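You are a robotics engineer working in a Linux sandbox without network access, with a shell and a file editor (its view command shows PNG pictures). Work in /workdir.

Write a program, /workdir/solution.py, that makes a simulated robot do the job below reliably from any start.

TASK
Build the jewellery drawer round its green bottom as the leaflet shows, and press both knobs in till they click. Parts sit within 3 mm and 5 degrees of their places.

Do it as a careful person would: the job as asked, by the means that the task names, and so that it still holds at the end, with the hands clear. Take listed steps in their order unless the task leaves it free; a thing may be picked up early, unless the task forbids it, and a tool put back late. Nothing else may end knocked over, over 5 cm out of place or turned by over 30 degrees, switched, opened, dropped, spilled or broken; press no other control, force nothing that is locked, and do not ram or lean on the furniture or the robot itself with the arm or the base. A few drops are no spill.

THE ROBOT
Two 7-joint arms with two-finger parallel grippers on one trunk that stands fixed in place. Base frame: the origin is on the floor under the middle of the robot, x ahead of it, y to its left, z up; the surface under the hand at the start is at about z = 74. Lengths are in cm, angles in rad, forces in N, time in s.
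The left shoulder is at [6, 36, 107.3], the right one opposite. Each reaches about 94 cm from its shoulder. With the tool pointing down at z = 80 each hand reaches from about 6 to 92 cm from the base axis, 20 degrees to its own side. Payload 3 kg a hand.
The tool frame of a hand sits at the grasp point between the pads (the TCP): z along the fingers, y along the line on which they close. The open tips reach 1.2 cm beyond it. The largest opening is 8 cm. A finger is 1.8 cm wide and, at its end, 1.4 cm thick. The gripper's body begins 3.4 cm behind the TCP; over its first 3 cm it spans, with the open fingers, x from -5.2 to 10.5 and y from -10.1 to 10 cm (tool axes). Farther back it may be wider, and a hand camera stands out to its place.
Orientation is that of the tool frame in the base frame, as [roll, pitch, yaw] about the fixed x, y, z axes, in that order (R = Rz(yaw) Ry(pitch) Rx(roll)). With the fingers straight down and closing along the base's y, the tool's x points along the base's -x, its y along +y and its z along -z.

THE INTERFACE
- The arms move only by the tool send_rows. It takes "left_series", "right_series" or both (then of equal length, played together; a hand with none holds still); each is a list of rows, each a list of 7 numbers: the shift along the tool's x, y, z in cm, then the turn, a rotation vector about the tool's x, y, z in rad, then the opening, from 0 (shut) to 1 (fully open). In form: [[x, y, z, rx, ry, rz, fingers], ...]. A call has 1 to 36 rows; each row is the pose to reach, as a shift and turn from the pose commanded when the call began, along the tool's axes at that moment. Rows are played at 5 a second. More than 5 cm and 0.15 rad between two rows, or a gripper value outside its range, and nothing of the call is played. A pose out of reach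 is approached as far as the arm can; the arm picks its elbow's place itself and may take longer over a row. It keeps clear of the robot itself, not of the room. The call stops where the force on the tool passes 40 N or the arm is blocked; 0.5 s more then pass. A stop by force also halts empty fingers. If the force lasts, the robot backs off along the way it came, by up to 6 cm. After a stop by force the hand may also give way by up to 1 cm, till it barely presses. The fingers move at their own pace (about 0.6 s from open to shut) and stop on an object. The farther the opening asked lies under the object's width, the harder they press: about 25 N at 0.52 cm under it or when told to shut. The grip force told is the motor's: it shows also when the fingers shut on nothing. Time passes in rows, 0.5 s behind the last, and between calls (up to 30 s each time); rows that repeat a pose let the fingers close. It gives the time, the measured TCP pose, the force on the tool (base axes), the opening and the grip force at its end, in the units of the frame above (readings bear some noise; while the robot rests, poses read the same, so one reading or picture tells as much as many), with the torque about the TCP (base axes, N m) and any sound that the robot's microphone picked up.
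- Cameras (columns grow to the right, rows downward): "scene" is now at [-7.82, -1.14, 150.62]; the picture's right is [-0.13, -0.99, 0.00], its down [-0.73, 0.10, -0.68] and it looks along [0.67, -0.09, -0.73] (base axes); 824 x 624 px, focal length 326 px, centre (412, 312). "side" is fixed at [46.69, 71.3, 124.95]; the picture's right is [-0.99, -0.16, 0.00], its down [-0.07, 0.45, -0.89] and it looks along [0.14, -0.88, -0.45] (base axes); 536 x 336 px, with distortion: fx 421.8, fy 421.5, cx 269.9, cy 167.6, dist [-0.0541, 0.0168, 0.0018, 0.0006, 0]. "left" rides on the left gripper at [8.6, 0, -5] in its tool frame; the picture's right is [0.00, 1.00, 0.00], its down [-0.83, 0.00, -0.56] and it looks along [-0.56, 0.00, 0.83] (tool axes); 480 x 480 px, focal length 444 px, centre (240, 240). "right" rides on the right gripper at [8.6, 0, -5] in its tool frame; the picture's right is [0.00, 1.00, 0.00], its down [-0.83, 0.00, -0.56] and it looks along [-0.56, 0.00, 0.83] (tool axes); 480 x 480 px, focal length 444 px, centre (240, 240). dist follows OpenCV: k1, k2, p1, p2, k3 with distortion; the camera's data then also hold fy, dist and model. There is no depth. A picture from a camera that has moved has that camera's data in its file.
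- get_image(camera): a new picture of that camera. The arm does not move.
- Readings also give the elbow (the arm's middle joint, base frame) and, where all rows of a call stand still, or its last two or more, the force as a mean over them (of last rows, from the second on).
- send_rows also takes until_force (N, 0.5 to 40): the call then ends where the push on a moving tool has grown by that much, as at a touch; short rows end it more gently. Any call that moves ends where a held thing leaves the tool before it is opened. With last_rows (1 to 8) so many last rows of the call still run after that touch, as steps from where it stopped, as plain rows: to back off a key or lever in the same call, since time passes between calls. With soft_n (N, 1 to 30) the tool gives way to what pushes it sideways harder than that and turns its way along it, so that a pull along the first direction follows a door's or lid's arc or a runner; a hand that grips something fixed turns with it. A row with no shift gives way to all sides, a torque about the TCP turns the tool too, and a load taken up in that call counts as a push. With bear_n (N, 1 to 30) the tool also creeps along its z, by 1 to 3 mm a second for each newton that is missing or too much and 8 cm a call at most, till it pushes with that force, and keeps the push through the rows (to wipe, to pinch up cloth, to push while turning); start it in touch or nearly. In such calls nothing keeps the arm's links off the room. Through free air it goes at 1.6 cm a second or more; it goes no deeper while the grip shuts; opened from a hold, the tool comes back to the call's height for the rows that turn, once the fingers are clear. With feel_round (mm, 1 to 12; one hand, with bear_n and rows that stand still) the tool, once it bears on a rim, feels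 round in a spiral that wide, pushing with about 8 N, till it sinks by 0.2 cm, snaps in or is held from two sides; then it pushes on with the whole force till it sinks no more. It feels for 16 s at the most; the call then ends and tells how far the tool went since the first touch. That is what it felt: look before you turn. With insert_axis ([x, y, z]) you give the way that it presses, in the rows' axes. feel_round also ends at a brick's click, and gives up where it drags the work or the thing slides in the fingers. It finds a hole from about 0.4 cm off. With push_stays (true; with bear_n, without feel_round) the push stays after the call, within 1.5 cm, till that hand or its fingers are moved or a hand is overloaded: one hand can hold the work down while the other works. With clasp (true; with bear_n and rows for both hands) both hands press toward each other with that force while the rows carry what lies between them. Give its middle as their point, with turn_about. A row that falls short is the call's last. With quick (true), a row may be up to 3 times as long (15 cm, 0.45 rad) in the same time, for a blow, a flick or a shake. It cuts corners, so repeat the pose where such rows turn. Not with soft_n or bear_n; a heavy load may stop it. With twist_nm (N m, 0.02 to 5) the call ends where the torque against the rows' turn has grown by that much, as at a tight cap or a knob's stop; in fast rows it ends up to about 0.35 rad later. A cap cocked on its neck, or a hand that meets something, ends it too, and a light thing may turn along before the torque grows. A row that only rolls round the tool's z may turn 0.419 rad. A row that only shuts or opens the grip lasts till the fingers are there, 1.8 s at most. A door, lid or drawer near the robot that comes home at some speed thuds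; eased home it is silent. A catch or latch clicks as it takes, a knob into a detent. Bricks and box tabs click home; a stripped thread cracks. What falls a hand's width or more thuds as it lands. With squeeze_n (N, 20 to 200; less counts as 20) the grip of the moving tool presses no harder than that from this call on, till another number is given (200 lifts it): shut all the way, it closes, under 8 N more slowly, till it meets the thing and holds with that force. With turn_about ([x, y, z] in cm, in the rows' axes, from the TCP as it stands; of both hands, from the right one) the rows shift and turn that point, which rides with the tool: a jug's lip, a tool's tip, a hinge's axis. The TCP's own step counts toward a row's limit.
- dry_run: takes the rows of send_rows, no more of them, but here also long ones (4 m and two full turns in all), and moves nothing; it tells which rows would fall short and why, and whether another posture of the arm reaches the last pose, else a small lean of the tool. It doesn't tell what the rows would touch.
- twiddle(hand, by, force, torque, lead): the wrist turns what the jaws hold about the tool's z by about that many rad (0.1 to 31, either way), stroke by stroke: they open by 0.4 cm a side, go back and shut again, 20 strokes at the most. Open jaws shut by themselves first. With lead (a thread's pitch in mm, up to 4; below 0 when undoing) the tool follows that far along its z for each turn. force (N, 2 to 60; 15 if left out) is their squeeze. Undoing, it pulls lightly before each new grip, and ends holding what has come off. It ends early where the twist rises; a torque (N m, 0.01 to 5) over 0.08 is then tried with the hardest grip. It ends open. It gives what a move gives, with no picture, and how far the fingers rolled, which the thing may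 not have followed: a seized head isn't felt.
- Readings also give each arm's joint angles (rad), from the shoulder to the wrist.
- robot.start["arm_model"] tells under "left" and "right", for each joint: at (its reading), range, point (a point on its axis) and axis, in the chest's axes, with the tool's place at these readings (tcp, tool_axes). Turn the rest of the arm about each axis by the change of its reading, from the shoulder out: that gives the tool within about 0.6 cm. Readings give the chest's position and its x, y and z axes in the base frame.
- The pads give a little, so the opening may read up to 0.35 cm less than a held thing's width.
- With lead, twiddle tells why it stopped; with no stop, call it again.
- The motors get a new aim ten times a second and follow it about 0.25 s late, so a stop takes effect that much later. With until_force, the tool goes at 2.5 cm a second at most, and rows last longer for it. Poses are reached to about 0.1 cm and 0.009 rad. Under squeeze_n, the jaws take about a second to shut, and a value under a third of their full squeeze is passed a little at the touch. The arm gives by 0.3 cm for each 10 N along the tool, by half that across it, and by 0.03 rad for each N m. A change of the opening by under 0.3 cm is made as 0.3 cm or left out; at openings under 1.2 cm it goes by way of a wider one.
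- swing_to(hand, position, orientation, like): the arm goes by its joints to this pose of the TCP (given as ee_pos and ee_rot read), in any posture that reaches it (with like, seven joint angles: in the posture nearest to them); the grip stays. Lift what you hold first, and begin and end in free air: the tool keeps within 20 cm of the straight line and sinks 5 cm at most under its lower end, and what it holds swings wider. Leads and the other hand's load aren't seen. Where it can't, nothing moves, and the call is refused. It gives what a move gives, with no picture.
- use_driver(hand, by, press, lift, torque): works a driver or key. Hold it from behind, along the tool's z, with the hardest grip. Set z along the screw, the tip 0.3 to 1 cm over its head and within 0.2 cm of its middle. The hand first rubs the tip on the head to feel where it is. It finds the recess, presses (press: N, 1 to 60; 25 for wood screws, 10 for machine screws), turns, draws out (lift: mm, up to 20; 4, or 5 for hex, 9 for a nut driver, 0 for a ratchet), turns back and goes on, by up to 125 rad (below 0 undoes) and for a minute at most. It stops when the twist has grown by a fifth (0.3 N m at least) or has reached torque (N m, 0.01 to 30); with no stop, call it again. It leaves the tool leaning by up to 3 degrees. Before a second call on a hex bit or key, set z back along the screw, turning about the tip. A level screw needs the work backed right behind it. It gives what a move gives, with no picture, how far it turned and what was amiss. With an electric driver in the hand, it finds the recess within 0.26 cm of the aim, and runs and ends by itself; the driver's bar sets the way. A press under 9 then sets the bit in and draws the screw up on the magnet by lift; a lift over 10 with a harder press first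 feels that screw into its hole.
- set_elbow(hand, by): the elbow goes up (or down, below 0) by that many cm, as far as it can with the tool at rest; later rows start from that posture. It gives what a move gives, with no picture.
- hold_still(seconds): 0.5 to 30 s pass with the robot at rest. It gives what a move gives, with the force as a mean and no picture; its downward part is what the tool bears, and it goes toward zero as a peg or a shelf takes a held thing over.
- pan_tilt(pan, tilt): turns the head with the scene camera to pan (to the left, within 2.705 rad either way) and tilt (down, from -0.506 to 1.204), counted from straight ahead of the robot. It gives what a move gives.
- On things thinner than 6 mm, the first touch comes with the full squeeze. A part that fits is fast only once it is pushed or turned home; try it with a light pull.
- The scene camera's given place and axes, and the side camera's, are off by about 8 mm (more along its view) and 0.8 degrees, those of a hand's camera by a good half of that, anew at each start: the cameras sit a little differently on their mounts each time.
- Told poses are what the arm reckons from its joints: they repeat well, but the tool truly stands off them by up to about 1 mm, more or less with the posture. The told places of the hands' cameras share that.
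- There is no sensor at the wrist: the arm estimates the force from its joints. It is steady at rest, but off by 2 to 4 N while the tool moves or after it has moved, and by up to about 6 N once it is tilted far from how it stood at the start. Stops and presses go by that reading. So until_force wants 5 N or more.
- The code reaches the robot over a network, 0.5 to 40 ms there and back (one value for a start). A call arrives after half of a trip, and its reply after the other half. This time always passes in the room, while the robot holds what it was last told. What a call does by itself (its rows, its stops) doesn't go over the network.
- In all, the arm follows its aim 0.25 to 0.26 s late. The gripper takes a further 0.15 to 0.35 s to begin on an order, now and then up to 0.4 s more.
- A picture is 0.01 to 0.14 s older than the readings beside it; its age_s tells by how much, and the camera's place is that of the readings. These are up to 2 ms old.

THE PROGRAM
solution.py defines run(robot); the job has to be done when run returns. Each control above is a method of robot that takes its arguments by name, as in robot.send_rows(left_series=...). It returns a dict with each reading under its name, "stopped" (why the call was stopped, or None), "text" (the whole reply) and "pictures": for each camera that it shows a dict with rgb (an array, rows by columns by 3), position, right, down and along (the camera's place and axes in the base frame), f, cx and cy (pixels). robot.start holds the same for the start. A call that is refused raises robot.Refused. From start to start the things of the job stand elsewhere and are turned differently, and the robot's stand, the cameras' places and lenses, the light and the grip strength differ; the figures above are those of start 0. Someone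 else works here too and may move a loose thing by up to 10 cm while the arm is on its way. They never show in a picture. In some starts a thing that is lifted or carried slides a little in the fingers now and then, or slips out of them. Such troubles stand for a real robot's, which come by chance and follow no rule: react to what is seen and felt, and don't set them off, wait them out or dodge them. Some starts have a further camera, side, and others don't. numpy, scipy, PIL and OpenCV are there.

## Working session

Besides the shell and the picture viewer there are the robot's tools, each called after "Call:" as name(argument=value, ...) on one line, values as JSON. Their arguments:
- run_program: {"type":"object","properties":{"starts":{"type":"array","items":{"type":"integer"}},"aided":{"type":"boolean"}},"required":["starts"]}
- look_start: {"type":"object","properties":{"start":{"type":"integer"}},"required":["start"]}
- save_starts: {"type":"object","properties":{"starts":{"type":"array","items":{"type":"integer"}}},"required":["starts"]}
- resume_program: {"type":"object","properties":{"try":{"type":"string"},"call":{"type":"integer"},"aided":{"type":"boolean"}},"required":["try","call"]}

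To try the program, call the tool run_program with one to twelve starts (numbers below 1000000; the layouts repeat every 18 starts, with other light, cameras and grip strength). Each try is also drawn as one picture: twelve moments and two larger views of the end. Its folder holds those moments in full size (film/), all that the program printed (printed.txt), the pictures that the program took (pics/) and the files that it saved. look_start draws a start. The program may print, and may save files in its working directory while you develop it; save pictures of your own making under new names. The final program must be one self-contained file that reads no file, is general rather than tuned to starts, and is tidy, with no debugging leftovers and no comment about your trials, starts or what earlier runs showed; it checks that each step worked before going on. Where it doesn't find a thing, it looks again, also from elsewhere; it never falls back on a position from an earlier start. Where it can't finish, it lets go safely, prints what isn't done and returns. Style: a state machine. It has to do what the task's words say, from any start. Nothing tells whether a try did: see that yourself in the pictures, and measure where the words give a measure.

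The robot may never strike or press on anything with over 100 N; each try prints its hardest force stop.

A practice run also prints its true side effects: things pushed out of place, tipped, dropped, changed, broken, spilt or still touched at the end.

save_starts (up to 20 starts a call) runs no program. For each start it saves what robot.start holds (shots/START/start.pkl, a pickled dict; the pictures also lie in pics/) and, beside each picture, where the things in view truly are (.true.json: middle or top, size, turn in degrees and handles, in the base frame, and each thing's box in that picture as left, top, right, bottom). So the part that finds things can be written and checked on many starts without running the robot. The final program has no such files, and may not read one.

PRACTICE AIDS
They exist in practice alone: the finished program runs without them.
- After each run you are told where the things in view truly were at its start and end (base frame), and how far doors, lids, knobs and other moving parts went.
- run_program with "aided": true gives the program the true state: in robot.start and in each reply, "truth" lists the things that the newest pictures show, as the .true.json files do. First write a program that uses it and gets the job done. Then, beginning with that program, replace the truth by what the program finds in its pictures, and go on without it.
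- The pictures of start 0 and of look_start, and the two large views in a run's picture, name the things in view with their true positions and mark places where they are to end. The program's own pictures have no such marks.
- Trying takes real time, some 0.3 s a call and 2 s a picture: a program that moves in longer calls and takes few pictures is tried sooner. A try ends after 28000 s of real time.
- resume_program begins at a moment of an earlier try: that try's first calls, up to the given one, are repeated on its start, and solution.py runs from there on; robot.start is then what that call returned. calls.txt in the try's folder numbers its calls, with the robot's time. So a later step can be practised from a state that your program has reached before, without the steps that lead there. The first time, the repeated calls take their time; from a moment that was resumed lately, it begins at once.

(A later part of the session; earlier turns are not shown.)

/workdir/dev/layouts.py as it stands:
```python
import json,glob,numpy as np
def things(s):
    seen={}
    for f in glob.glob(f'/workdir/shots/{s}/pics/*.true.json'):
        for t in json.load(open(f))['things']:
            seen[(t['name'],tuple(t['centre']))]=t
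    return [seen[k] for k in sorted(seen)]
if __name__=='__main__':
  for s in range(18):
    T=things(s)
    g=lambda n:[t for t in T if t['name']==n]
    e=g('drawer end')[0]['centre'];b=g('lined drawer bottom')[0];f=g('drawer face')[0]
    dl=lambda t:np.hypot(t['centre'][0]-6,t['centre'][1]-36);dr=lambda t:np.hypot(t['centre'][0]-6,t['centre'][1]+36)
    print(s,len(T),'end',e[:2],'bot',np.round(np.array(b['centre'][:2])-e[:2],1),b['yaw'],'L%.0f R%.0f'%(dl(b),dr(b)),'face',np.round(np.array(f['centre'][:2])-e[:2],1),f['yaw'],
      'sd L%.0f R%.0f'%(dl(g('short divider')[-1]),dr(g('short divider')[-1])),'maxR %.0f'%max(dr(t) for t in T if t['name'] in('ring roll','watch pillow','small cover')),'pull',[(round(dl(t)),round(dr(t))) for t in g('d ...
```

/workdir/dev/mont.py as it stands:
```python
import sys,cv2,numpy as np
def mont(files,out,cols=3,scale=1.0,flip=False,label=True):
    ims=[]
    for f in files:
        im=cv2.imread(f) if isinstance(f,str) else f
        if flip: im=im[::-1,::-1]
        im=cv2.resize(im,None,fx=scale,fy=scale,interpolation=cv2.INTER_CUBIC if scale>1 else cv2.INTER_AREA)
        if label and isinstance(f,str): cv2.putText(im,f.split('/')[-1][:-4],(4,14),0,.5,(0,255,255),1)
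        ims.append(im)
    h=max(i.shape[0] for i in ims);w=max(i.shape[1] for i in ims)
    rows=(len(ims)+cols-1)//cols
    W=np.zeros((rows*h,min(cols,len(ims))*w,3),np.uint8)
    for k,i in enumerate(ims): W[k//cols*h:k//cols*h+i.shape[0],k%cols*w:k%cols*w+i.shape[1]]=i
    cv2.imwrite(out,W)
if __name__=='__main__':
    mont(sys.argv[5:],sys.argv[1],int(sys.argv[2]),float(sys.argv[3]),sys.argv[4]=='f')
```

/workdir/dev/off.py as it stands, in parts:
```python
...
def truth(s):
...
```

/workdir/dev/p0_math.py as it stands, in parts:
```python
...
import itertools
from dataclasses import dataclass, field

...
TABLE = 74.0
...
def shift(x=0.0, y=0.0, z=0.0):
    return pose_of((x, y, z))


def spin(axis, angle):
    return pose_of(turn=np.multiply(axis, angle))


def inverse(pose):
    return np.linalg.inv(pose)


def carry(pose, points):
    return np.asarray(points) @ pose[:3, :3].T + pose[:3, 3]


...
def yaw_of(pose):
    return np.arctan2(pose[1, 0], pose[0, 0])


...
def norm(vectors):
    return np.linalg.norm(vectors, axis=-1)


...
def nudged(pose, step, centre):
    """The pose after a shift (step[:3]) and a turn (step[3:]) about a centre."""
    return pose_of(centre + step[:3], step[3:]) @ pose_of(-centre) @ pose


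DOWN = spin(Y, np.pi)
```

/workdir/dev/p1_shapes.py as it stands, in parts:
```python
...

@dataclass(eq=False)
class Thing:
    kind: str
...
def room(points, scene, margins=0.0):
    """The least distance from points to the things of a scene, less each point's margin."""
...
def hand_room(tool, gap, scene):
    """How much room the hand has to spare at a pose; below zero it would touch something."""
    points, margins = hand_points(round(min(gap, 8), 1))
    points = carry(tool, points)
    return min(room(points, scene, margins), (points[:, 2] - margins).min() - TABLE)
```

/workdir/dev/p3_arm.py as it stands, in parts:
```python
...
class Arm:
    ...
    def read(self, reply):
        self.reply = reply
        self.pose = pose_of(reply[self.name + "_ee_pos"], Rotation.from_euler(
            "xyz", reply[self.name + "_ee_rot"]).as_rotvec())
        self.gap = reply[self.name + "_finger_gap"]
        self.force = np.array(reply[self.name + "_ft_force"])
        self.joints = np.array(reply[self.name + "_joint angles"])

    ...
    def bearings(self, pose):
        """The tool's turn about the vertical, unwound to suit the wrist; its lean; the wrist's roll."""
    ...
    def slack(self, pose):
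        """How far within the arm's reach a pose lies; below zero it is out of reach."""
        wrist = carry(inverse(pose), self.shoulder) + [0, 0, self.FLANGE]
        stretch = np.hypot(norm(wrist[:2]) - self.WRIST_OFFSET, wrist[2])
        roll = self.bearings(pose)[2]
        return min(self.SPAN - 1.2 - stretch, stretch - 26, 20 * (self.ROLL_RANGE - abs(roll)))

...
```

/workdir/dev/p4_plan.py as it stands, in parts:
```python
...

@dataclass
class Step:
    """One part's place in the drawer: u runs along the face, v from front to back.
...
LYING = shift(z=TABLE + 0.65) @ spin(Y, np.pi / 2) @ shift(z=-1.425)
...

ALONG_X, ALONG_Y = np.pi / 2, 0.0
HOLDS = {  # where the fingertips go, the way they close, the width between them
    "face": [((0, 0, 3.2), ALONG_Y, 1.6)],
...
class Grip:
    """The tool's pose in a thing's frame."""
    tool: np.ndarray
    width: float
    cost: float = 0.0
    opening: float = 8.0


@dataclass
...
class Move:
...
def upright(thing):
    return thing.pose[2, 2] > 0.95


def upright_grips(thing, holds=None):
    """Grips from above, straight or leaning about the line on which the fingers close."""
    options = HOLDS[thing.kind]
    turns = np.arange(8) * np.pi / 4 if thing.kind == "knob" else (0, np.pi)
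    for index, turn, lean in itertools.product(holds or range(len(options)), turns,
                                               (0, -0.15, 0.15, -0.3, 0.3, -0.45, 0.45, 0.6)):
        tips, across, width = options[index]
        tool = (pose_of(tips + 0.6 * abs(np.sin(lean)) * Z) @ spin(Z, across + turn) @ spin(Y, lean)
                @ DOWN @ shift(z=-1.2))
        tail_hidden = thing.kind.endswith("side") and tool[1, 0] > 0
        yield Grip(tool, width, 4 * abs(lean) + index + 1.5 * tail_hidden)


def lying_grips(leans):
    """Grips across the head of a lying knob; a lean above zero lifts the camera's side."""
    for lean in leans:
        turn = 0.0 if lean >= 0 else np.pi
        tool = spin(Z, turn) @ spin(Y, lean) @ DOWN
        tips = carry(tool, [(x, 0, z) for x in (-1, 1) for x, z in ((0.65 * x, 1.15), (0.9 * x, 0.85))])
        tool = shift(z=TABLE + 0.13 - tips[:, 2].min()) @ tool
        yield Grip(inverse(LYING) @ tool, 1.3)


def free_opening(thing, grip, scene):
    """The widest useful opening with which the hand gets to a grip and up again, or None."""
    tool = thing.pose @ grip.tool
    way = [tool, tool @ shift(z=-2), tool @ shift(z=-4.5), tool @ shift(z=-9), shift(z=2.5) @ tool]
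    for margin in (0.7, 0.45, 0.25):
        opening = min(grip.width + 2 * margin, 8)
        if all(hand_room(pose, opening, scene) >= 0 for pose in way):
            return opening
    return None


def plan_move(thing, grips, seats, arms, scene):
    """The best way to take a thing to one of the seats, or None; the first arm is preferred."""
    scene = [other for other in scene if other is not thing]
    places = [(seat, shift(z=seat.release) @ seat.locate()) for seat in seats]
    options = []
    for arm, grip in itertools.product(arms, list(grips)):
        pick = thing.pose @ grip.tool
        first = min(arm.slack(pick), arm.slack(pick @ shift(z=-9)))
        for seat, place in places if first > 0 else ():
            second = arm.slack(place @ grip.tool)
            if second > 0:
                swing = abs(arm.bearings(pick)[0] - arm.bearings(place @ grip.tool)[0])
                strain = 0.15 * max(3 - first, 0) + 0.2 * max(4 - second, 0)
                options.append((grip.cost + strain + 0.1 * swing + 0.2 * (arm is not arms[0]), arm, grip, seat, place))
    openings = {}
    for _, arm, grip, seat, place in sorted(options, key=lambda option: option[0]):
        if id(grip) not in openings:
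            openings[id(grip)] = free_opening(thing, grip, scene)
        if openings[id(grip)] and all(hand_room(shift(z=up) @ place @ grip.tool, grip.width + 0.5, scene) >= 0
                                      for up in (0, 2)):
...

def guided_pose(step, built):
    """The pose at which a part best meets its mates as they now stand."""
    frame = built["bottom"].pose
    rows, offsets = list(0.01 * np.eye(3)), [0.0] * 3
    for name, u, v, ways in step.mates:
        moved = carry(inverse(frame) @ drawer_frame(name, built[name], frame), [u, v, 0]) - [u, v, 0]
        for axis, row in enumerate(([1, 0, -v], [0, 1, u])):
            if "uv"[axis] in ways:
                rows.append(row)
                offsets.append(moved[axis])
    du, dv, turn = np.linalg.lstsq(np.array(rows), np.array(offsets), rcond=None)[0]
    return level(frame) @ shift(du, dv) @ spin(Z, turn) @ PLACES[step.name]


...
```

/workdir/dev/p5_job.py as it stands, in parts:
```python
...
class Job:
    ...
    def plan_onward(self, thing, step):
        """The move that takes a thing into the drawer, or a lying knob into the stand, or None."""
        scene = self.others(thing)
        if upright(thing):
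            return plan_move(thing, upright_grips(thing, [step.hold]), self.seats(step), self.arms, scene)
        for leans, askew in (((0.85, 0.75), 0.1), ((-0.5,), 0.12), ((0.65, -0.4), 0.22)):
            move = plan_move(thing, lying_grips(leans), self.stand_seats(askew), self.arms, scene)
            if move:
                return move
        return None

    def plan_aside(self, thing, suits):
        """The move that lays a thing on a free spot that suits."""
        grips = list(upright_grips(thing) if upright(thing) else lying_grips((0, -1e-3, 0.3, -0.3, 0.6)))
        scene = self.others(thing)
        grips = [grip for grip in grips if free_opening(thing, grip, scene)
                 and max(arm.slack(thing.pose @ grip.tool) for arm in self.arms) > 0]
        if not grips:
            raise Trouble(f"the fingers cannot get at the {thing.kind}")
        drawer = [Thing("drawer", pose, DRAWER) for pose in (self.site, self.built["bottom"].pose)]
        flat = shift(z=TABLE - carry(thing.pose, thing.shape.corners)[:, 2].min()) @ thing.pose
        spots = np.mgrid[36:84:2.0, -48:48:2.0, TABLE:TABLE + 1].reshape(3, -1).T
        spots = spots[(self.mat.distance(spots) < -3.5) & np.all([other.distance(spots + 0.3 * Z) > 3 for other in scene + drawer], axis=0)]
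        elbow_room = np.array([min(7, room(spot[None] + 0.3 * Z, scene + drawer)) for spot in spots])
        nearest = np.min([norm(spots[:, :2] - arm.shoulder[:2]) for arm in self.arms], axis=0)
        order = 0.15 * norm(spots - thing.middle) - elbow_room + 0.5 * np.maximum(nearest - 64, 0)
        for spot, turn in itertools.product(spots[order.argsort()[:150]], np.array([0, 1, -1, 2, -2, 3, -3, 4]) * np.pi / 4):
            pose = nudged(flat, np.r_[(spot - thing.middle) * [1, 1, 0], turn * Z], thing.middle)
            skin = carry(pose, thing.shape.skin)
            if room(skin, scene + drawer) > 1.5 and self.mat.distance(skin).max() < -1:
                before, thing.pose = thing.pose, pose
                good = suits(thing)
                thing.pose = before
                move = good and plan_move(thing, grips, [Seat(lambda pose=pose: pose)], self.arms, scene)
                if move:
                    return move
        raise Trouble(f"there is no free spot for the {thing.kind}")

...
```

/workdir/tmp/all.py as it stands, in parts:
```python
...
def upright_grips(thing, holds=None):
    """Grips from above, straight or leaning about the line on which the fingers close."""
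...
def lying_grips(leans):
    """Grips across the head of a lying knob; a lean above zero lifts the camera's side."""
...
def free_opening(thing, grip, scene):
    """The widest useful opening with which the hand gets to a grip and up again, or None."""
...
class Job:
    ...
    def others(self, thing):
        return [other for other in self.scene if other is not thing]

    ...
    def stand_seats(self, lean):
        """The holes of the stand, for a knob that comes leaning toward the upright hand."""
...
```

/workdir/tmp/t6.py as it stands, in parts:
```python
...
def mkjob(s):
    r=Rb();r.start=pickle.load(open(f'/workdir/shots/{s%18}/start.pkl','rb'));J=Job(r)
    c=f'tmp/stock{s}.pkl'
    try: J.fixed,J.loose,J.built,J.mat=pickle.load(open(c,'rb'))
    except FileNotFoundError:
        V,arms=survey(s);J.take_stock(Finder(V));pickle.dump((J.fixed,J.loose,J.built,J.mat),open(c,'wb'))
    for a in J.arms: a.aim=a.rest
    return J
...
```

View /workdir/start0/pics/000_scene.png

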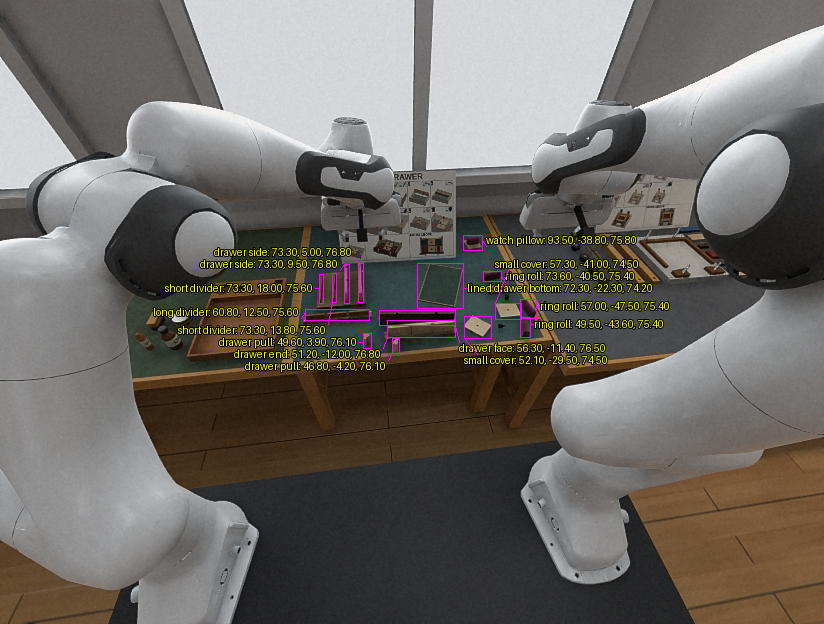

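```bash
cd /workdir && export OMP_NUM_THREADS=1 OPENBLAS_NUM_THREADS=1 && cat > tmp/t7.py <<'E'
exec(open('/workdir/tmp/t6.py').read().split("if __name__")[0])
J=mkjob(0)
p=[t for t in J.loose if t.kind=='pillow'][0];print(p.pose[:3,3],yaw_of(p.pose))
for g in upright_grips(p):
    T=p.pose@g.tool
    print('%.2f'%g.cost,g.width,T[:3,2].round(2),[round(a.slack(T),1) for a in J.arms],free_opening(p,g,J.others(p)))
for s in (29,33):
    J=mkjob(s)
    for k in [t for t in J.loose if t.kind=='knob']:
        print(s,k.pose.round(2))
        for g in lying_grips((0,-1e-3,.3,-.3,.6,.85,-.5)):
            T=k.pose@g.tool
            print(T[:3,3],T[:3,2].round(2),[round(a.slack(T),1) for a in J.arms],hand_room(T,2,J.others(k)),hand_room(T,2,[]))
E
timeout 300 python3 tmp/t7.py
```

```text
[ 93.465 -38.679  74.025] -2.983772865932566
0.00 2.6 [ 0.  0. -1.] [np.float64(-35.9), np.float64(-8.5)] None
0.60 2.6 [ 0.02 -0.15 -0.99] [np.float64(-33.6), np.float64(-8.0)] None
0.60 2.6 [-0.02  0.15 -0.99] [np.float64(-38.4), np.float64(-9.2)] None
1.20 2.6 [ 0.05 -0.29 -0.96] [np.float64(-31.6), np.float64(-7.7)] None
1.20 2.6 [-0.05  0.29 -0.96] [np.float64(-41.0), np.float64(-10.0)] None
1.80 2.6 [ 0.07 -0.43 -0.9 ] [np.float64(-29.8), np.float64(-7.5)] None
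1.80 2.6 [-0.07  0.43 -0.9 ] [np.float64(-43.7), np.float64(-10.9)] 4.0
2.40 2.6 [-0.09  0.56 -0.83] [np.float64(-46.5), np.float64(-12.0)] 4.0
0.00 2.6 [ 0.  0. -1.] [np.float64(-35.9), np.float64(-8.5)] None
0.60 2.6 [-0.02  0.15 -0.99] [np.float64(-38.4), np.float64(-9.2)] 4.0
0.60 2.6 [ 0.02 -0.15 -0.99] [np.float64(-33.6), np.float64(-8.0)] None
1.20 2.6 [-0.05  0.29 -0.96] [np.float64(-41.0), np.float64(-10.0)] 4.0
1.20 2.6 [ 0.05 -0.29 -0.96] [np.float64(-31.6), np.float64(-7.7)] None
1.80 2.6 [-0.07  0.43 -0.9 ] [np.float64(-43.7), np.float64(-10.9)] 4.0
1.80 2.6 [ 0.07 -0.43 -0.9 ] [np.float64(-29.8), np.float64(-7.5)] None
2.40 2.6 [ 0.09 -0.56 -0.83] [np.float64(-28.4), np.float64(-7.6)] None
1.00 4.9 [ 0.  0. -1.] [np.float64(-35.9), np.float64(-8.5)] None
1.60 4.9 [-0.15 -0.02 -0.99] [np.float64(-38.0), np.float64(-11.7)] None
1.60 4.9 [ 0.15  0.02 -0.99] [np.float64(-34.0), np.float64(-5.6)] None
2.20 4.9 [-0.29 -0.05 -0.96] [np.float64(-40.3), np.float64(-15.1)] None
2.20 4.9 [ 0.29  0.05 -0.96] [np.float64(-32.2), np.float64(-3.1)] None
2.80 4.9 [-0.43 -0.07 -0.9 ] [np.float64(-42.6), np.float64(-18.5)] None
2.80 4.9 [ 0.43  0.07 -0.9 ] [np.float64(-30.8), np.float64(-1.1)] None
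3.40 4.9 [ 0.56  0.09 -0.82] [np.float64(-29.6), np.float64(0.4)] None
1.00 4.9 [ 0.  0. -1.] [np.float64(-35.9), np.float64(-8.5)] None
1.60 4.9 [ 0.15  0.02 -0.99] [np.float64(-34.0), np.float64(-5.6)] None
1.60 4.9 [-0.15 -0.02 -0.99] [np.float64(-38.0), np.float64(-11.7)] None
2.20 4.9 [ 0.29  0.05 -0.96] [np.float64(-32.2), np.float64(-3.1)] None
2.20 4.9 [-0.29 -0.05 -0.96] [np.float64(-40.3), np.float64(-15.1)] None
2.80 4.9 [ 0.43  0.07 -0.9 ] [np.float64(-30.8), np.float64(-1.1)] None
2.80 4.9 [-0.43 -0.07 -0.9 ] [np.float64(-42.6), np.float64(-18.5)] None
3.40 4.9 [-0.56 -0.09 -0.83] [np.float64(-45.0), np.float64(-22.0)] None
29 [[ -0.    -0.95  -0.31  63.9 ]
 [  0.    -0.31   0.95 -10.44]
 [ -1.    -0.     0.    75.23]
 [  0.     0.     0.     1.  ]]
[63.461 -9.089 75.862] [-0.  0. -1.] [np.float64(-5.9), np.float64(15.0)] -0.0856112842082325 0.6317053637527437
[63.461 -9.089 75.863] [ 0. -0. -1.] [np.float64(5.6), np.float64(3.4)] -0.08611554245299258 0.632826689222469
[63.461 -9.089 76.003] [ 0.09 -0.28 -0.96] [np.float64(-6.9), np.float64(13.9)] -0.6426151991036079 0.6325092205268277
[63.461 -9.089 76.003] [ 0.09 -0.28 -0.96] [np.float64(9.7), np.float64(1.6)] -0.6426151991036079 0.6325092205268277
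[63.461 -9.089 76.029] [ 0.18 -0.54 -0.83] [np.float64(-8.0), np.float64(12.1)] -0.946571131549662 0.6321690792866121
[63.461 -9.089 75.96 ] [ 0.23 -0.71 -0.66] [np.float64(-8.8), np.float64(10.0)] -1.12556710828254 0.631890992290792
[63.461 -9.089 76.033] [ 0.15 -0.45 -0.88] [np.float64(11.6), np.float64(0.4)] -0.8546108816718757 0.6322830032465703
29 [[ -0.    -0.97   0.26  42.14]
 [ -0.     0.26   0.97 -17.63]
 [ -1.    -0.    -0.    74.67]
 [  0.     0.     0.     1.  ]]
[ 42.509 -16.254  75.302] [-0. -0. -1.] [np.float64(-8.1), np.float64(8.6)] 0.07188862146652752 0.07188862146652752
[ 42.509 -16.254  75.303] [-0. -0. -1.] [np.float64(14.6), np.float64(-9.3)] 0.0718894658803606 0.0718894658803606
[ 42.509 -16.254  75.443] [-0.08 -0.29 -0.96] [np.float64(-6.5), np.float64(12.7)] -0.39632868246449104 0.07215940322171832
[ 42.509 -16.254  75.443] [-0.08 -0.29 -0.96] [np.float64(17.6), np.float64(-8.4)] -0.8416670537565863 0.07215940322171832
[ 42.509 -16.254  75.469] [-0.15 -0.55 -0.82] [np.float64(-4.9), np.float64(17.8)] -0.8381278055074176 0.07244861857844853
[ 42.509 -16.254  75.4  ] [-0.2  -0.73 -0.66] [np.float64(-3.7), np.float64(22.3)] -1.0073131545663245 0.07268507044078376
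[ 42.509 -16.254  75.473] [-0.12 -0.46 -0.88] [np.float64(18.9), np.float64(-7.4)] -0.8289155512655938 0.0723517512926719
33 [[ 0.   -0.    1.   66.75]
 [ 0.    1.    0.   -5.4 ]
 [-1.    0.    0.   75.28]
 [ 0.    0.    0.    1.  ]]
[68.178 -5.398 75.91 ] [ 0.  0. -1.] [np.float64(3.9), np.float64(9.3)] -0.39509281308625643 0.6792510455254046
[68.178 -5.398 75.91 ] [-0.  0. -1.] [np.float64(3.9), np.float64(9.3)] -0.39258802565234985 0.6800296987546517
[68.178 -5.398 76.051] [-0.29 -0.   -0.96] [np.float64(-1.2), np.float64(3.7)] -0.5927949221966701 0.6798092471268831
[68.178 -5.398 76.051] [-0.29 -0.   -0.96] [np.float64(-1.2), np.float64(3.7)] -0.5927949221966701 0.6798092471268831
[68.178 -5.398 76.076] [-0.56 -0.   -0.83] [np.float64(-6.9), np.float64(-2.4)] -0.6021832668329189 0.679573051586658
[68.178 -5.398 76.007] [-0.75 -0.   -0.66] [np.float64(-11.7), np.float64(-7.5)] -4.784569289942302 0.6793799467806565
[68.178 -5.398 76.081] [-0.48 -0.   -0.88] [np.float64(-5.0), np.float64(-0.3)] -0.5988880600247398 0.6796521608744825
33 [[ -0.    -0.22   0.98  75.36]
 [  0.     0.98   0.22 -15.55]
 [ -1.     0.    -0.    74.7 ]
 [  0.     0.     0.     1.  ]]
[ 76.748 -15.24   75.334] [-0.  0. -1.] [np.float64(-8.7), np.float64(4.8)] 0.10398315985777629 0.10398315985777629
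[ 76.748 -15.24   75.335] [-0. -0. -1.] [np.float64(-8.7), np.float64(4.8)] -2.143623484037865 0.1039832031239456
[ 76.748 -15.24   75.475] [-0.29 -0.06 -0.96] [np.float64(-12.8), np.float64(-1.3)] -0.27898992505825776 0.10399703420803519
[ 76.748 -15.24   75.475] [-0.29 -0.06 -0.96] [np.float64(-12.8), np.float64(-1.3)] -4.560048707999121 0.10399703420803519
[ 76.748 -15.24   75.5  ] [-0.55 -0.12 -0.83] [np.float64(-17.5), np.float64(-8.0)] -4.957969951906051 0.10401185306153593
[ 76.748 -15.24   75.431] [-0.73 -0.17 -0.66] [np.float64(-21.4), np.float64(-13.5)] -8.49461115633768 0.10402396841236339
[ 76.748 -15.24   75.505] [-0.47 -0.11 -0.88] [np.float64(-15.9), np.float64(-5.8)] -4.628759872186256 0.10400688976314143
```

```bash
cd /workdir && export OMP_NUM_THREADS=1 OPENBLAS_NUM_THREADS=1 && cat >> dev/off.py <<'E'
def plan_view(J,extra=(),k=7):
    im=np.full((int(80*k),int(110*k),3),255,np.uint8)
    f=lambda p:np.rint(np.c_[(55-p[:,1])*k,(105-p[:,0])*k]).astype(np.int32)
    for t in [*J.scene,*extra]:
        for so in t.shape.solids: cv2.polylines(im,[cv2.convexHull(f(carry(t.pose,so.corners)))],True,(0,0,0) if t not in extra else (0,0,255),1,cv2.LINE_AA)
    cv2.polylines(im,[cv2.convexHull(f(J.mat.corners))],True,(0,160,0),1)
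    for y in(36,-36): cv2.circle(im,tuple(f(np.array([[6,y]]))[0].tolist()),int(80*k),(255,200,200),1)
    return im
E
cat > tmp/t7.py <<'E'
exec(open('/workdir/tmp/t6.py').read().split("if __name__")[0])
ims=[]
for s in (0,29,33,20):
    J=mkjob(s);ims.append(plan_view(J))
cv2.imwrite('tmp/a.png',np.vstack([np.hstack(ims[:2]),np.hstack(ims[2:])]))
E
timeout 300 python3 tmp/t7.py
```

```text
(no output)
```

View /workdir/tmp/a.png

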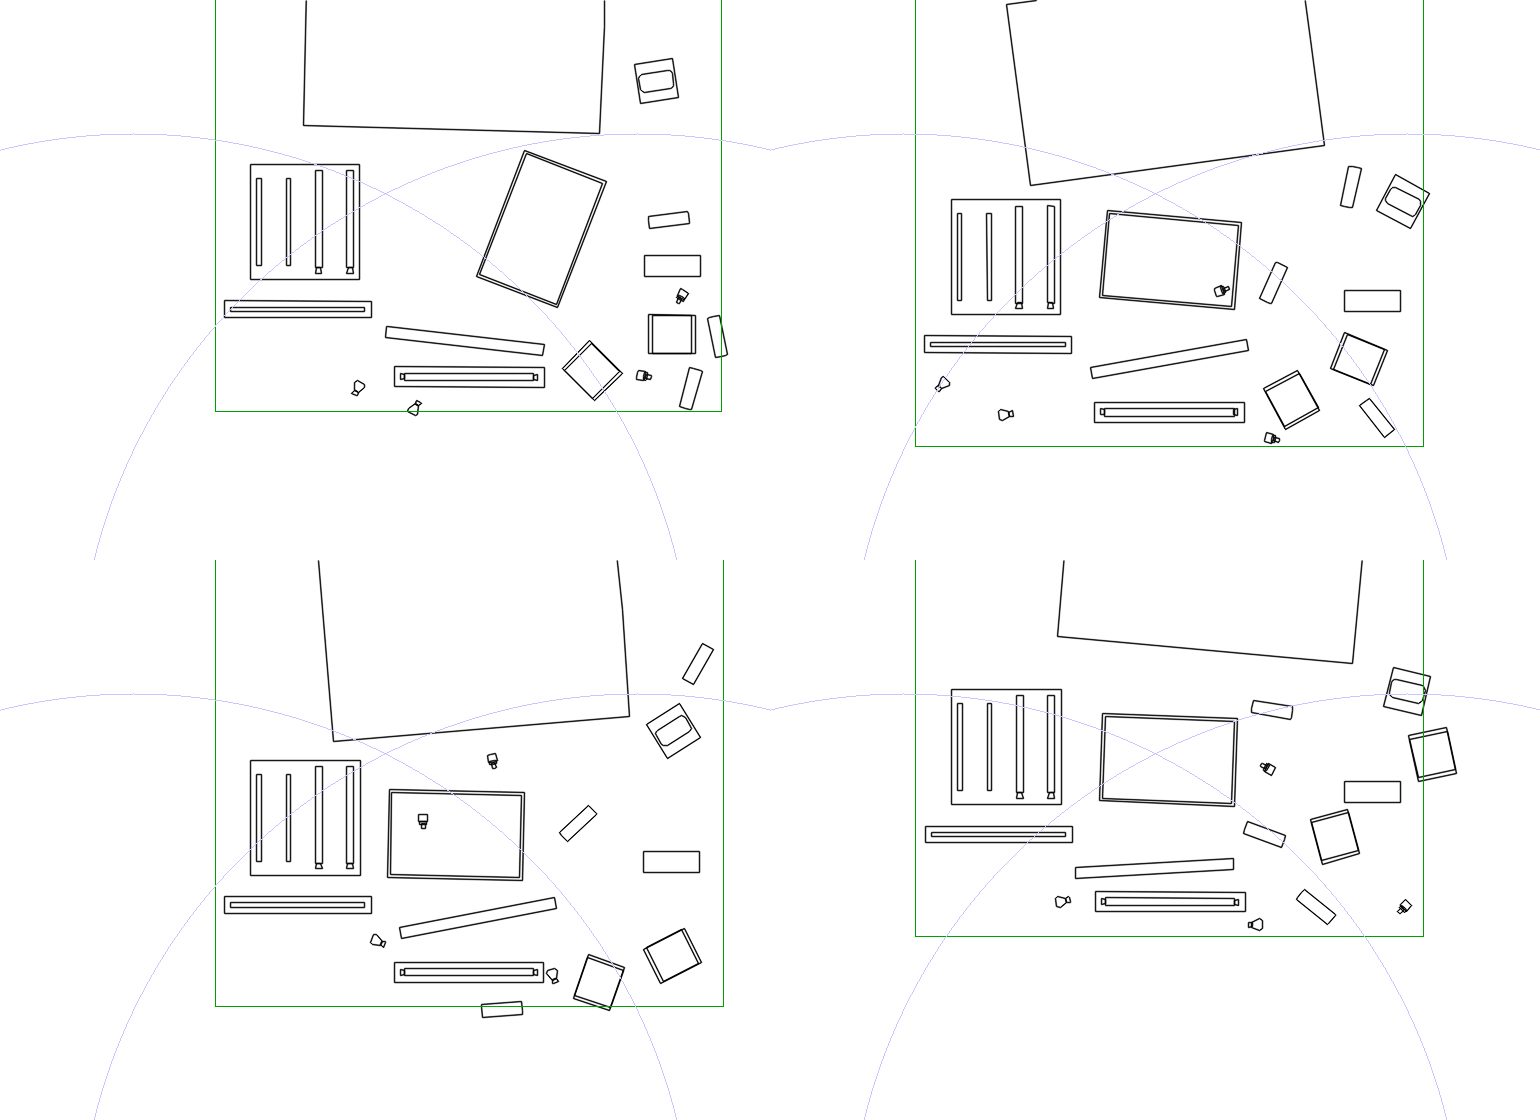

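```bash
cd /workdir && export OMP_NUM_THREADS=1 OPENBLAS_NUM_THREADS=1 && cat > tmp/t7.py <<'E'
exec(open('/workdir/dev/off.py').read())
for s in range(18):
    T=truth(s);e=[t for t in T if t.kind=='end'][0].pose[:3,3]
    print(s,e[:2],[(t.kind,(t.pose[:2,3]-e[:2]).round().tolist(),round(d),round(np.degrees(yaw_of(t.pose)))) for t in T if (d:=min(norm(t.pose[:2,3]-[6,y]) for y in(36,-36)))>76])
E
timeout 300 python3 tmp/t7.py
```

```text
0 [ 51.2 -12. ] [('pillow', [42.0, -27.0], 88, 7)]
1 [46.2  8. ] []
2 [56.2 -2. ] [('bottom', [20.0, 0.0], 78, -92), ('roll', [28.0, -15.0], 80, 81), ('pillow', [30.0, -34.0], 80, -13)]
3 [46.2 -7. ] []
4 [41.2  3. ] []
5 [41.2  3. ] []
6 [51.2 -7. ] [('pull', [29.0, 11.0], 81, 123), ('pillow', [38.0, -34.0], 83, 77)]
7 [ 41.2 -12. ] [('pillow', [43.0, -21.0], 78, 160)]
8 [51.2 -2. ] [('pillow', [36.0, -31.0], 81, -129)]
9 [ 36.2 -12. ] []
10 [46.2  3. ] [('roll', [40.0, -23.0], 82, -88)]
11 [46.2 -2. ] []
12 [46.2  3. ] []
13 [41.2 -7. ] []
14 [41.2 -2. ] [('roll', [42.0, -30.0], 77, -73)]
15 [ 46.2 -12. ] [('roll', [44.0, -33.0], 85, 151)]
16 [41.2 -7. ] []
17 [46.2  3. ] []
```

```bash
cd /workdir && export OMP_NUM_THREADS=1 OPENBLAS_NUM_THREADS=1 && python3 - <<'E'
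s=open('dev/p4_plan.py').read()
a=s.index('def lying_grips');b=s.index('def guided_pose')
s=s[:a]+'''def lying_grips(leans):
    """Grips across the head of a lying knob; a lean above zero lifts the camera's side."""
    for lean in leans:
        turn = 0.0 if lean >= 0 else np.pi
        tool = spin(Z, turn) @ spin(Y, lean) @ DOWN
        tips = carry(tool, [(x, 0, z) for x in (-1, 1) for x, z in ((0.65 * x, 1.15), (0.9 * x, 0.85))])
        tool = shift(z=TABLE + 0.13 - tips[:, 2].min()) @ tool
        yield Grip(inverse(LYING) @ tool, 1.3, 4 * abs(lean) * (len(leans) > 2))


def rough_grips(thing):
    """All grips that will do for laying a thing aside, also such as meet it a little askew."""
    if upright(thing):
        grips = list(upright_grips(thing, leans=LEANS + (0.75,)))
    else:
        grips = list(lying_grips((0, -1e-3, 0.3, -0.3, 0.6)))
        grips += [Grip(shift(z=-0.45) @ grip.tool @ spin(Z, np.pi / 2), 1.95, 1.0) for grip in grips[:2]]
    small = thing.shape.size.max() < 10
    for grip, turn, tip in itertools.product(grips, (0, -0.25, 0.25, -0.5, 0.5) if small else (0,), (0, -0.1, 0.1)):
        tool = thing.pose @ grip.tool
        tool = nudged(tool, np.r_[0, 0, abs(tip) * (grip.width / 2 + 1.8), turn * Z + tip * tool[:3, 0]],
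                      carry(tool, [0, 0, 1.2]))
        yield Grip(inverse(thing.pose) @ tool, grip.width, grip.cost + 16 * abs(turn) + 30 * abs(tip),
                   exact=not (turn or tip))


def free_opening(thing, grip, scene):
    """The best opening with which the hand gets to a grip and up again, or None."""
    tool = thing.pose @ grip.tool
    way = [tool, tool @ shift(z=-2), tool @ shift(z=-4.5), tool @ shift(z=-9), shift(z=2.5) @ tool]
    for margin in (0.7, 0.45, 0.27) if grip.exact else (1.2, 0.7):
        opening = min(grip.width + 2 * margin, 8)
        if (all(hand_room(pose, opening, scene) >= 0 for pose in way)
                and hand_room(tool, opening - 0.3, [thing]) >= 0):
            return opening
    return None


def plan_move(thing, grips, seats, arms, scene):
    """The best way to take a thing to one of the seats, or None; the first arm is preferred."""
    scene = [other for other in scene if other is not thing]
    places = [(seat, shift(z=seat.release) @ seat.locate()) for seat in seats]
    options = []
    for arm, grip in itertools.product(arms, list(grips)):
        pick = thing.pose @ grip.tool
        first = min(arm.slack(pick), arm.slack(pick @ shift(z=-9)))
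        for seat, place in places if first > 0 else ():
            second = arm.slack(place @ grip.tool)
            if second > 0:
                swing = abs(arm.bearings(pick)[0] - arm.bearings(place @ grip.tool)[0])
                strain = 0.15 * max(3 - first, 0) + 0.2 * max(4 - second, 0)
                options.append((grip.cost + strain + 0.1 * swing + 0.2 * (arm is not arms[0]), arm, grip, seat, place))
    openings = {}
    for _, arm, grip, seat, place in sorted(options, key=lambda option: option[0]):
        if grip not in openings:
            openings[grip] = free_opening(thing, grip, scene)
        if openings[grip] and all(hand_room(shift(z=up) @ place @ grip.tool, grip.width + 0.1, scene) >= 0
                                  for up in (0, 2)):
            return Move(thing, arm, replace(grip, opening=openings[grip]), seat)
    return None


'''+s[b:]
s=s.replace('''@dataclass
class Grip:''','''@dataclass(eq=False)
class Grip:''').replace('''    opening: float = 8.0
''','''    opening: float = 8.0
    exact: bool = True
''')
s=s.replace('def upright_grips(thing, holds=None):','def upright_grips(thing, holds=None, leans=LEANS):')
s=s.replace('''itertools.product(holds or range(len(options)), turns,
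                                               (0, -0.15, 0.15, -0.3, 0.3, -0.45, 0.45, 0.6)):''','''itertools.product(holds or range(len(options)), turns, leans):''')
s=s.replace('ALONG_X, ALONG_Y = np.pi / 2, 0.0\n','LEANS = (0, -0.15, 0.15, -0.3, 0.3, -0.45, 0.45, 0.6)\nALONG_X, ALONG_Y = np.pi / 2, 0.0\n')
open('dev/p4_plan.py','w').write(s)
s=open('dev/p0_math.py').read()
s=s.replace('import dataclass, field','import dataclass, field, replace')
open('dev/p0_math.py','w').write(s)
s=open('dev/p5_job.py').read()
s=s.replace('''        grips = list(upright_grips(thing) if upright(thing) else lying_grips((0, -1e-3, 0.3, -0.3, 0.6)))
        scene = self.others(thing)
        grips = [grip for grip in grips if free_opening(thing, grip, scene)
                 and max(arm.slack(thing.pose @ grip.tool) for arm in self.arms) > 0]
''','''        scene = self.others(thing)
        grips = (grip for grip in sorted(rough_grips(thing), key=lambda grip: grip.cost)
                 if max(arm.slack(thing.pose @ grip.tool) for arm in self.arms) > 0 and free_opening(thing, grip, scene))
        grips = list(itertools.islice(grips, 8))
''')
s=s.replace('''        for spot, turn in itertools.product(spots[order.argsort()[:150]], np.array([0, 1, -1, 2, -2, 3, -3, 4]) * np.pi / 4):''','''        for spot, turn in itertools.product(spots[order.argsort()[:120:3]], np.array([0, 1, -1, 2, -2, 3, -3, 4]) * np.pi / 4):''')
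open('dev/p5_job.py','w').write(s)
E
(timeout 550 python3 tmp/t6.py 0 19 20 22 24 > tmp/o1 2>&1 &  timeout 550 python3 tmp/t6.py 29 33 25 28 31 > tmp/o2 2>&1; wait); cat tmp/o1 tmp/o2
```

```text
0 1s SITE [-7. 11.] -21->-90 Lface Lleft s Rright Rend Rlong d Lshort Lshort Rroll Rroll Rroll TROUBLE the fingers cannot get at the pillow
19 79s SITE [-2. -1.] -92->-92 Lface Lleft s Lright Lend Llong d Lshort Lshort Lroll Rroll Rroll Rpillow Rcover9 R*cover Rcover TROUBLE there is no free spot for the knob
20 52s SITE [-7.  1.] -92->-92 Lface Lleft s Lright Rend Llong d Lshort Lshort Rroll Rroll Rroll9 R*pillow9 Rpillow Rcover9 Rcover TROUBLE there is no free spot for the knob
22 100s L*pull SITE [-2.  0.] -89->-89 Lface Lleft s Lright Lend Llong d Lshort Lshort Lroll Lroll Rroll Rpillow Rcover9 Rcover TROUBLE there is no free spot for the knob
24 2s SITE [-3.  3.] -80->-90 Lface Lleft s Lright Rend Rlong d Lshort Lshort Rroll Rroll Rroll Rpillow17 Rcover9 R*cover Rcover TROUBLE the fingers cannot get at the knob
29 84s L*knob6 SITE [-2.  1.] -95->-95 Rface26 Lleft s Lright Rend Rlong d Lshort Lshort Rroll Rroll Rroll Rpillow Rcover9 Rcover TROUBLE there is no free spot for the knob
33 66s L*knob SITE [0. 0.] -91->-91 Lface Lleft s Rright Rend Rlong d Lshort Lshort Rroll Rroll R*roll27 Rroll R*pillow Rpillow Rcover9 Rcover TROUBLE there is no free spot for the knob
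25 67s L*roll SITE [-4.  1.] -84->-90 Lface Lleft s Rright Rend Rlong d Lshort Lshort Rroll Rroll Rroll Rpillow Rcover9 Rcover TROUBLE there is no free spot for the knob
28 67s SITE [-7. -5.] -91->-90 Lface Lleft s Lright Lend Llong d Lshort Lshort Rroll Rroll Rroll17 Rpillow Rcover9 R*cover17 Rcover17 TROUBLE there is no free spot for the knob
31 68s SITE [-4.  5.] -96->-96 Lface Lleft s Lright Lend Llong d Lshort Lshort Rroll Rroll17 Rroll Rpillow Rcover9 Rcover9 TROUBLE there is no free spot for the knob
```

```bash
cd /workdir && export OMP_NUM_THREADS=1 OPENBLAS_NUM_THREADS=1 && cat > tmp/t7.py <<'E'
exec(open('/workdir/tmp/t6.py').read().split("if __name__")[0])
J=mkjob(0)
p=[t for t in J.loose if t.kind=='pillow'][0]
for g in rough_grips(p):
    T=p.pose@g.tool;sl=J.arms[1].slack(T)
    if sl>-1: print('%.2f'%g.cost,g.width,T[:3,2].round(2),T[:3,1].round(2),round(sl,1),round(J.arms[1].slack(T@shift(z=-9)),1),round(hand_room(T,6.3,J.others(p)),2),round(hand_room(T,6.3,[p]),2))
J=mkjob(20);k=[t for t in J.loose if t.kind=='knob'][0];st=[t for t in J.fixed if t.kind=='stand']
for leans,askew in (((0.85, 0.75), 0.1), ((-0.5,), 0.12), ((0.65, -0.4), 0.22)):
  for g in lying_grips(leans):
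    se=J.stand_seats(askew)[0];T=shift(z=se.release)@se.locate()@g.tool
    print(leans,askew,g.tool[:3,2],T[:3,3],T[:3,2],hand_room(T,1.4,st),hand_room(T,1.4,[]),hand_room(k.pose@g.tool,2.5,[]),hand_room(k.pose@g.tool,2.2,[k]))
E
timeout 300 python3 tmp/t7.py
```

```text
14.00 2.6 [ 0.5  -0.49 -0.72] [-0.75 -0.66 -0.07] -0.6 4.7 -4.71 0.93
5.80 4.9 [ 0.44 -0.03 -0.9 ] [ 0.11 -0.99  0.09] -0.8 2.7 -2.06 0.59
6.80 4.9 [ 0.43 -0.04 -0.9 ] [-0.09 -1.   -0.  ] -1.0 4.2 -2.82 0.52
9.80 4.9 [ 0.43 -0.14 -0.89] [-0.14 -0.99  0.09] -0.9 4.2 -3.25 0.51
9.80 4.9 [ 0.43  0.06 -0.9 ] [-0.05 -0.99 -0.09] -1.0 4.0 -2.28 0.52
3.40 4.9 [ 0.56  0.09 -0.82] [ 0.16 -0.99 -0.  ] 0.4 1.2 -0.93 0.63
6.40 4.9 [ 0.57 -0.01 -0.82] [ 0.1  -0.99  0.08] 0.7 2.7 -1.52 0.59
6.40 4.9 [ 0.54  0.19 -0.82] [ 0.21 -0.97 -0.08] 0.2 -0.3 -0.09 0.59
7.40 4.9 [ 0.56 -0.05 -0.82] [-0.09 -1.   -0.  ] 0.5 7.0 -2.79 0.52
10.40 4.9 [ 0.56 -0.15 -0.81] [-0.15 -0.99  0.08] 0.6 7.0 -3.22 0.52
10.40 4.9 [ 0.56  0.05 -0.83] [-0.04 -1.   -0.08] 0.6 5.9 -1.96 0.51
11.40 4.9 [ 0.53 -0.19 -0.82] [-0.34 -0.94 -0.  ] 0.2 6.3 -3.5 0.54
14.40 4.9 [ 0.51 -0.29 -0.81] [-0.39 -0.92  0.08] -0.0 5.8 -3.91 0.55
14.40 4.9 [ 0.55 -0.09 -0.83] [-0.28 -0.96 -0.08] 0.5 6.8 -2.91 0.53
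4.00 4.9 [ 0.67  0.11 -0.73] [ 0.16 -0.99 -0.  ] 1.3 0.9 -0.51 0.63
7.00 4.9 [ 0.69  0.01 -0.73] [ 0.09 -0.99  0.07] 1.5 2.6 -1.05 0.59
7.00 4.9 [ 0.65  0.21 -0.73] [ 0.22 -0.97 -0.07] -0.0 -0.7 0.31 0.59
8.00 4.9 [ 0.68 -0.06 -0.73] [-0.09 -1.   -0.  ] 1.3 7.5 -2.51 0.52
11.00 4.9 [ 0.67 -0.16 -0.72] [-0.16 -0.98  0.07] 1.4 9.0 -3.19 0.52
11.00 4.9 [ 0.68  0.04 -0.73] [-0.02 -1.   -0.07] 1.4 5.8 -1.35 0.51
12.00 4.9 [ 0.64 -0.23 -0.73] [-0.34 -0.94 -0.  ] 1.1 8.3 -3.6 0.54
15.00 4.9 [ 0.62 -0.32 -0.72] [-0.4  -0.91  0.07] 0.9 7.8 -3.99 0.54
15.00 4.9 [ 0.66 -0.13 -0.74] [-0.27 -0.96 -0.07] 1.4 8.8 -2.93 0.53
5.80 4.9 [ 0.44 -0.03 -0.9 ] [-0.11  0.99 -0.09] -0.8 4.5 -2.11 0.59
6.80 4.9 [ 0.43 -0.04 -0.9 ] [0.09 1.   0.  ] -1.0 4.2 -2.82 0.52
9.80 4.9 [ 0.43  0.06 -0.9 ] [0.05 0.99 0.09] -1.0 4.0 -2.28 0.52
9.80 4.9 [ 0.43 -0.14 -0.89] [ 0.14  0.99 -0.09] -0.9 4.2 -3.25 0.51
(0.85, 0.75) 0.1 [ 0.66   0.    -0.751] [ 71.972 -34.196  76.225] [ 0.001  0.582 -0.813] -0.22078277452134948 0.3824248339868319 -0.00028402342358901933 -0.0002778551177868849
(0.85, 0.75) 0.1 [ 0.732  0.    -0.682] [ 71.972 -34.233  76.228] [ 0.001  0.661 -0.751] -0.6541895402495044 -0.6541895402495044 -0.0002642133552370751 -0.00025804504943494067
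(-0.5,) 0.12 [ 0.878  0.    -0.479] [ 71.972 -34.248  76.246] [ 0.001  0.814 -0.58 ] -0.11251109664265917 0.2716515341982415 -0.0002130253800913806 -0.0002068570742750353
(0.65, -0.4) 0.22 [ 0.796  0.    -0.605] [ 71.972 -34.127  76.306] [ 0.001  0.646 -0.764] -0.3705233008429758 -0.3705233008429758 -0.0002439216564198432 -0.0002377533506034979
(0.65, -0.4) 0.22 [ 0.921  0.    -0.389] [ 71.972 -34.13   76.306] [ 0.001  0.814 -0.58 ] -0.0519581009282563 0.33231592607155847 -0.00019242216156101222 -0.0001862538557446669
```

```bash
cd /workdir && export OMP_NUM_THREADS=1 OPENBLAS_NUM_THREADS=1 && python3 - <<'E'
s=open('dev/p4_plan.py').read()
s=s.replace('''        tool = shift(z=TABLE + 0.13 - tips[:, 2].min()) @ tool
''','''        tool = shift(-0.825 - tips[:, 0].min(), 0, TABLE + 0.13 - tips[:, 2].min()) @ tool
''')
s=s.replace('leans=LEANS + (0.75,)','leans=LEANS + (-0.6, 0.72, -0.72)')
s=s.replace('Grip(shift(z=-0.45) @ grip.tool','Grip(shift(z=-0.52) @ grip.tool')
open('dev/p4_plan.py','w').write(s)
s=open('dev/p1_shapes.py').read()
s=s.replace('''    return min(room(points, scene, margins), (points[:, 2] - margins).min() - TABLE)''','''    return min(room(points, scene, margins), (points[:, 2] - margins).min() + 0.1 - TABLE)''')
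open('dev/p1_shapes.py','w').write(s)
E
(timeout 550 python3 tmp/t6.py 0 19 20 22 24 > tmp/o1 2>&1 &  timeout 550 python3 tmp/t6.py 29 33 25 28 31 > tmp/o2 2>&1; wait); cat tmp/o1 tmp/o2 | sed 's/Lface.*[LR]short [LR]short/../'
```

```text
0 2s SITE [-7. 11.] -21->-90 .. Rroll Rroll Rroll R*pillow42 Rpillow Rcover17 Rcover R+knob49 Rknob R+knob29 Rknob Rpull Lpull
19 3s SITE [-2. -1.] -92->-92 .. Lroll Rroll Rroll Rpillow Rcover9 R*cover Rcover R+knob23 Rknob R*knob R+knob43 Rknob Lpull L*pull Lpull
20 1s SITE [-7.  1.] -92->-92 .. Rroll Rroll Rroll9 R*pillow9 Rpillow Rcover9 Rcover R+knob23 Rknob R+knob49 Rknob Rpull Rpull
22 2s L*pull SITE [-2.  0.] -89->-89 .. Lroll Lroll Rroll Rpillow Rcover9 Rcover R+knob49 Rknob R+knob49 Rknob Lpull34 Lpull
24 3s SITE [-3.  3.] -80->-90 .. Rroll Rroll Rroll Rpillow17 Rcover9 R*cover Rcover R+knob49 Rknob R*knob6 R+knob29 Rknob R*pull17 Rpull Rpull34
29 3s L*knob6 SITE [-2.  1.] -95->-95 Rface26 Lleft s Lright Rend Rlong d Lshort Lshort Rroll Rroll Rroll Rpillow Rcover9 Rcover R+knob37 Rknob R*knob R+knob43 Rknob Rpull Lpull
33 4s L*knob SITE [0. 0.] -91->-91 .. Rroll Rroll R*roll41 Rroll R*pillow Rpillow Rcover9 Rcover R+knob23 Rknob R*knob6 R+knob49 Rknob Rpull Rpull
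25 2s L*roll SITE [-4.  1.] -84->-90 .. Rroll Rroll Rroll Rpillow Rcover9 Rcover R+knob29 Rknob R*knob R+knob43 Rknob Lpull Lpull
28 3s SITE [-7. -5.] -91->-90 .. Rroll Rroll Rroll17 Rpillow Rcover9 R*cover17 Rcover17 R+knob49 Rknob R*knob6 R+knob29 Rknob Rpull Rpull
31 1s SITE [-4.  5.] -96->-96 .. Rroll Rroll17 Rroll Rpillow Rcover9 Rcover9 R+knob49 Rknob R*knob R+knob49 Rknob Rpull Rpull
```

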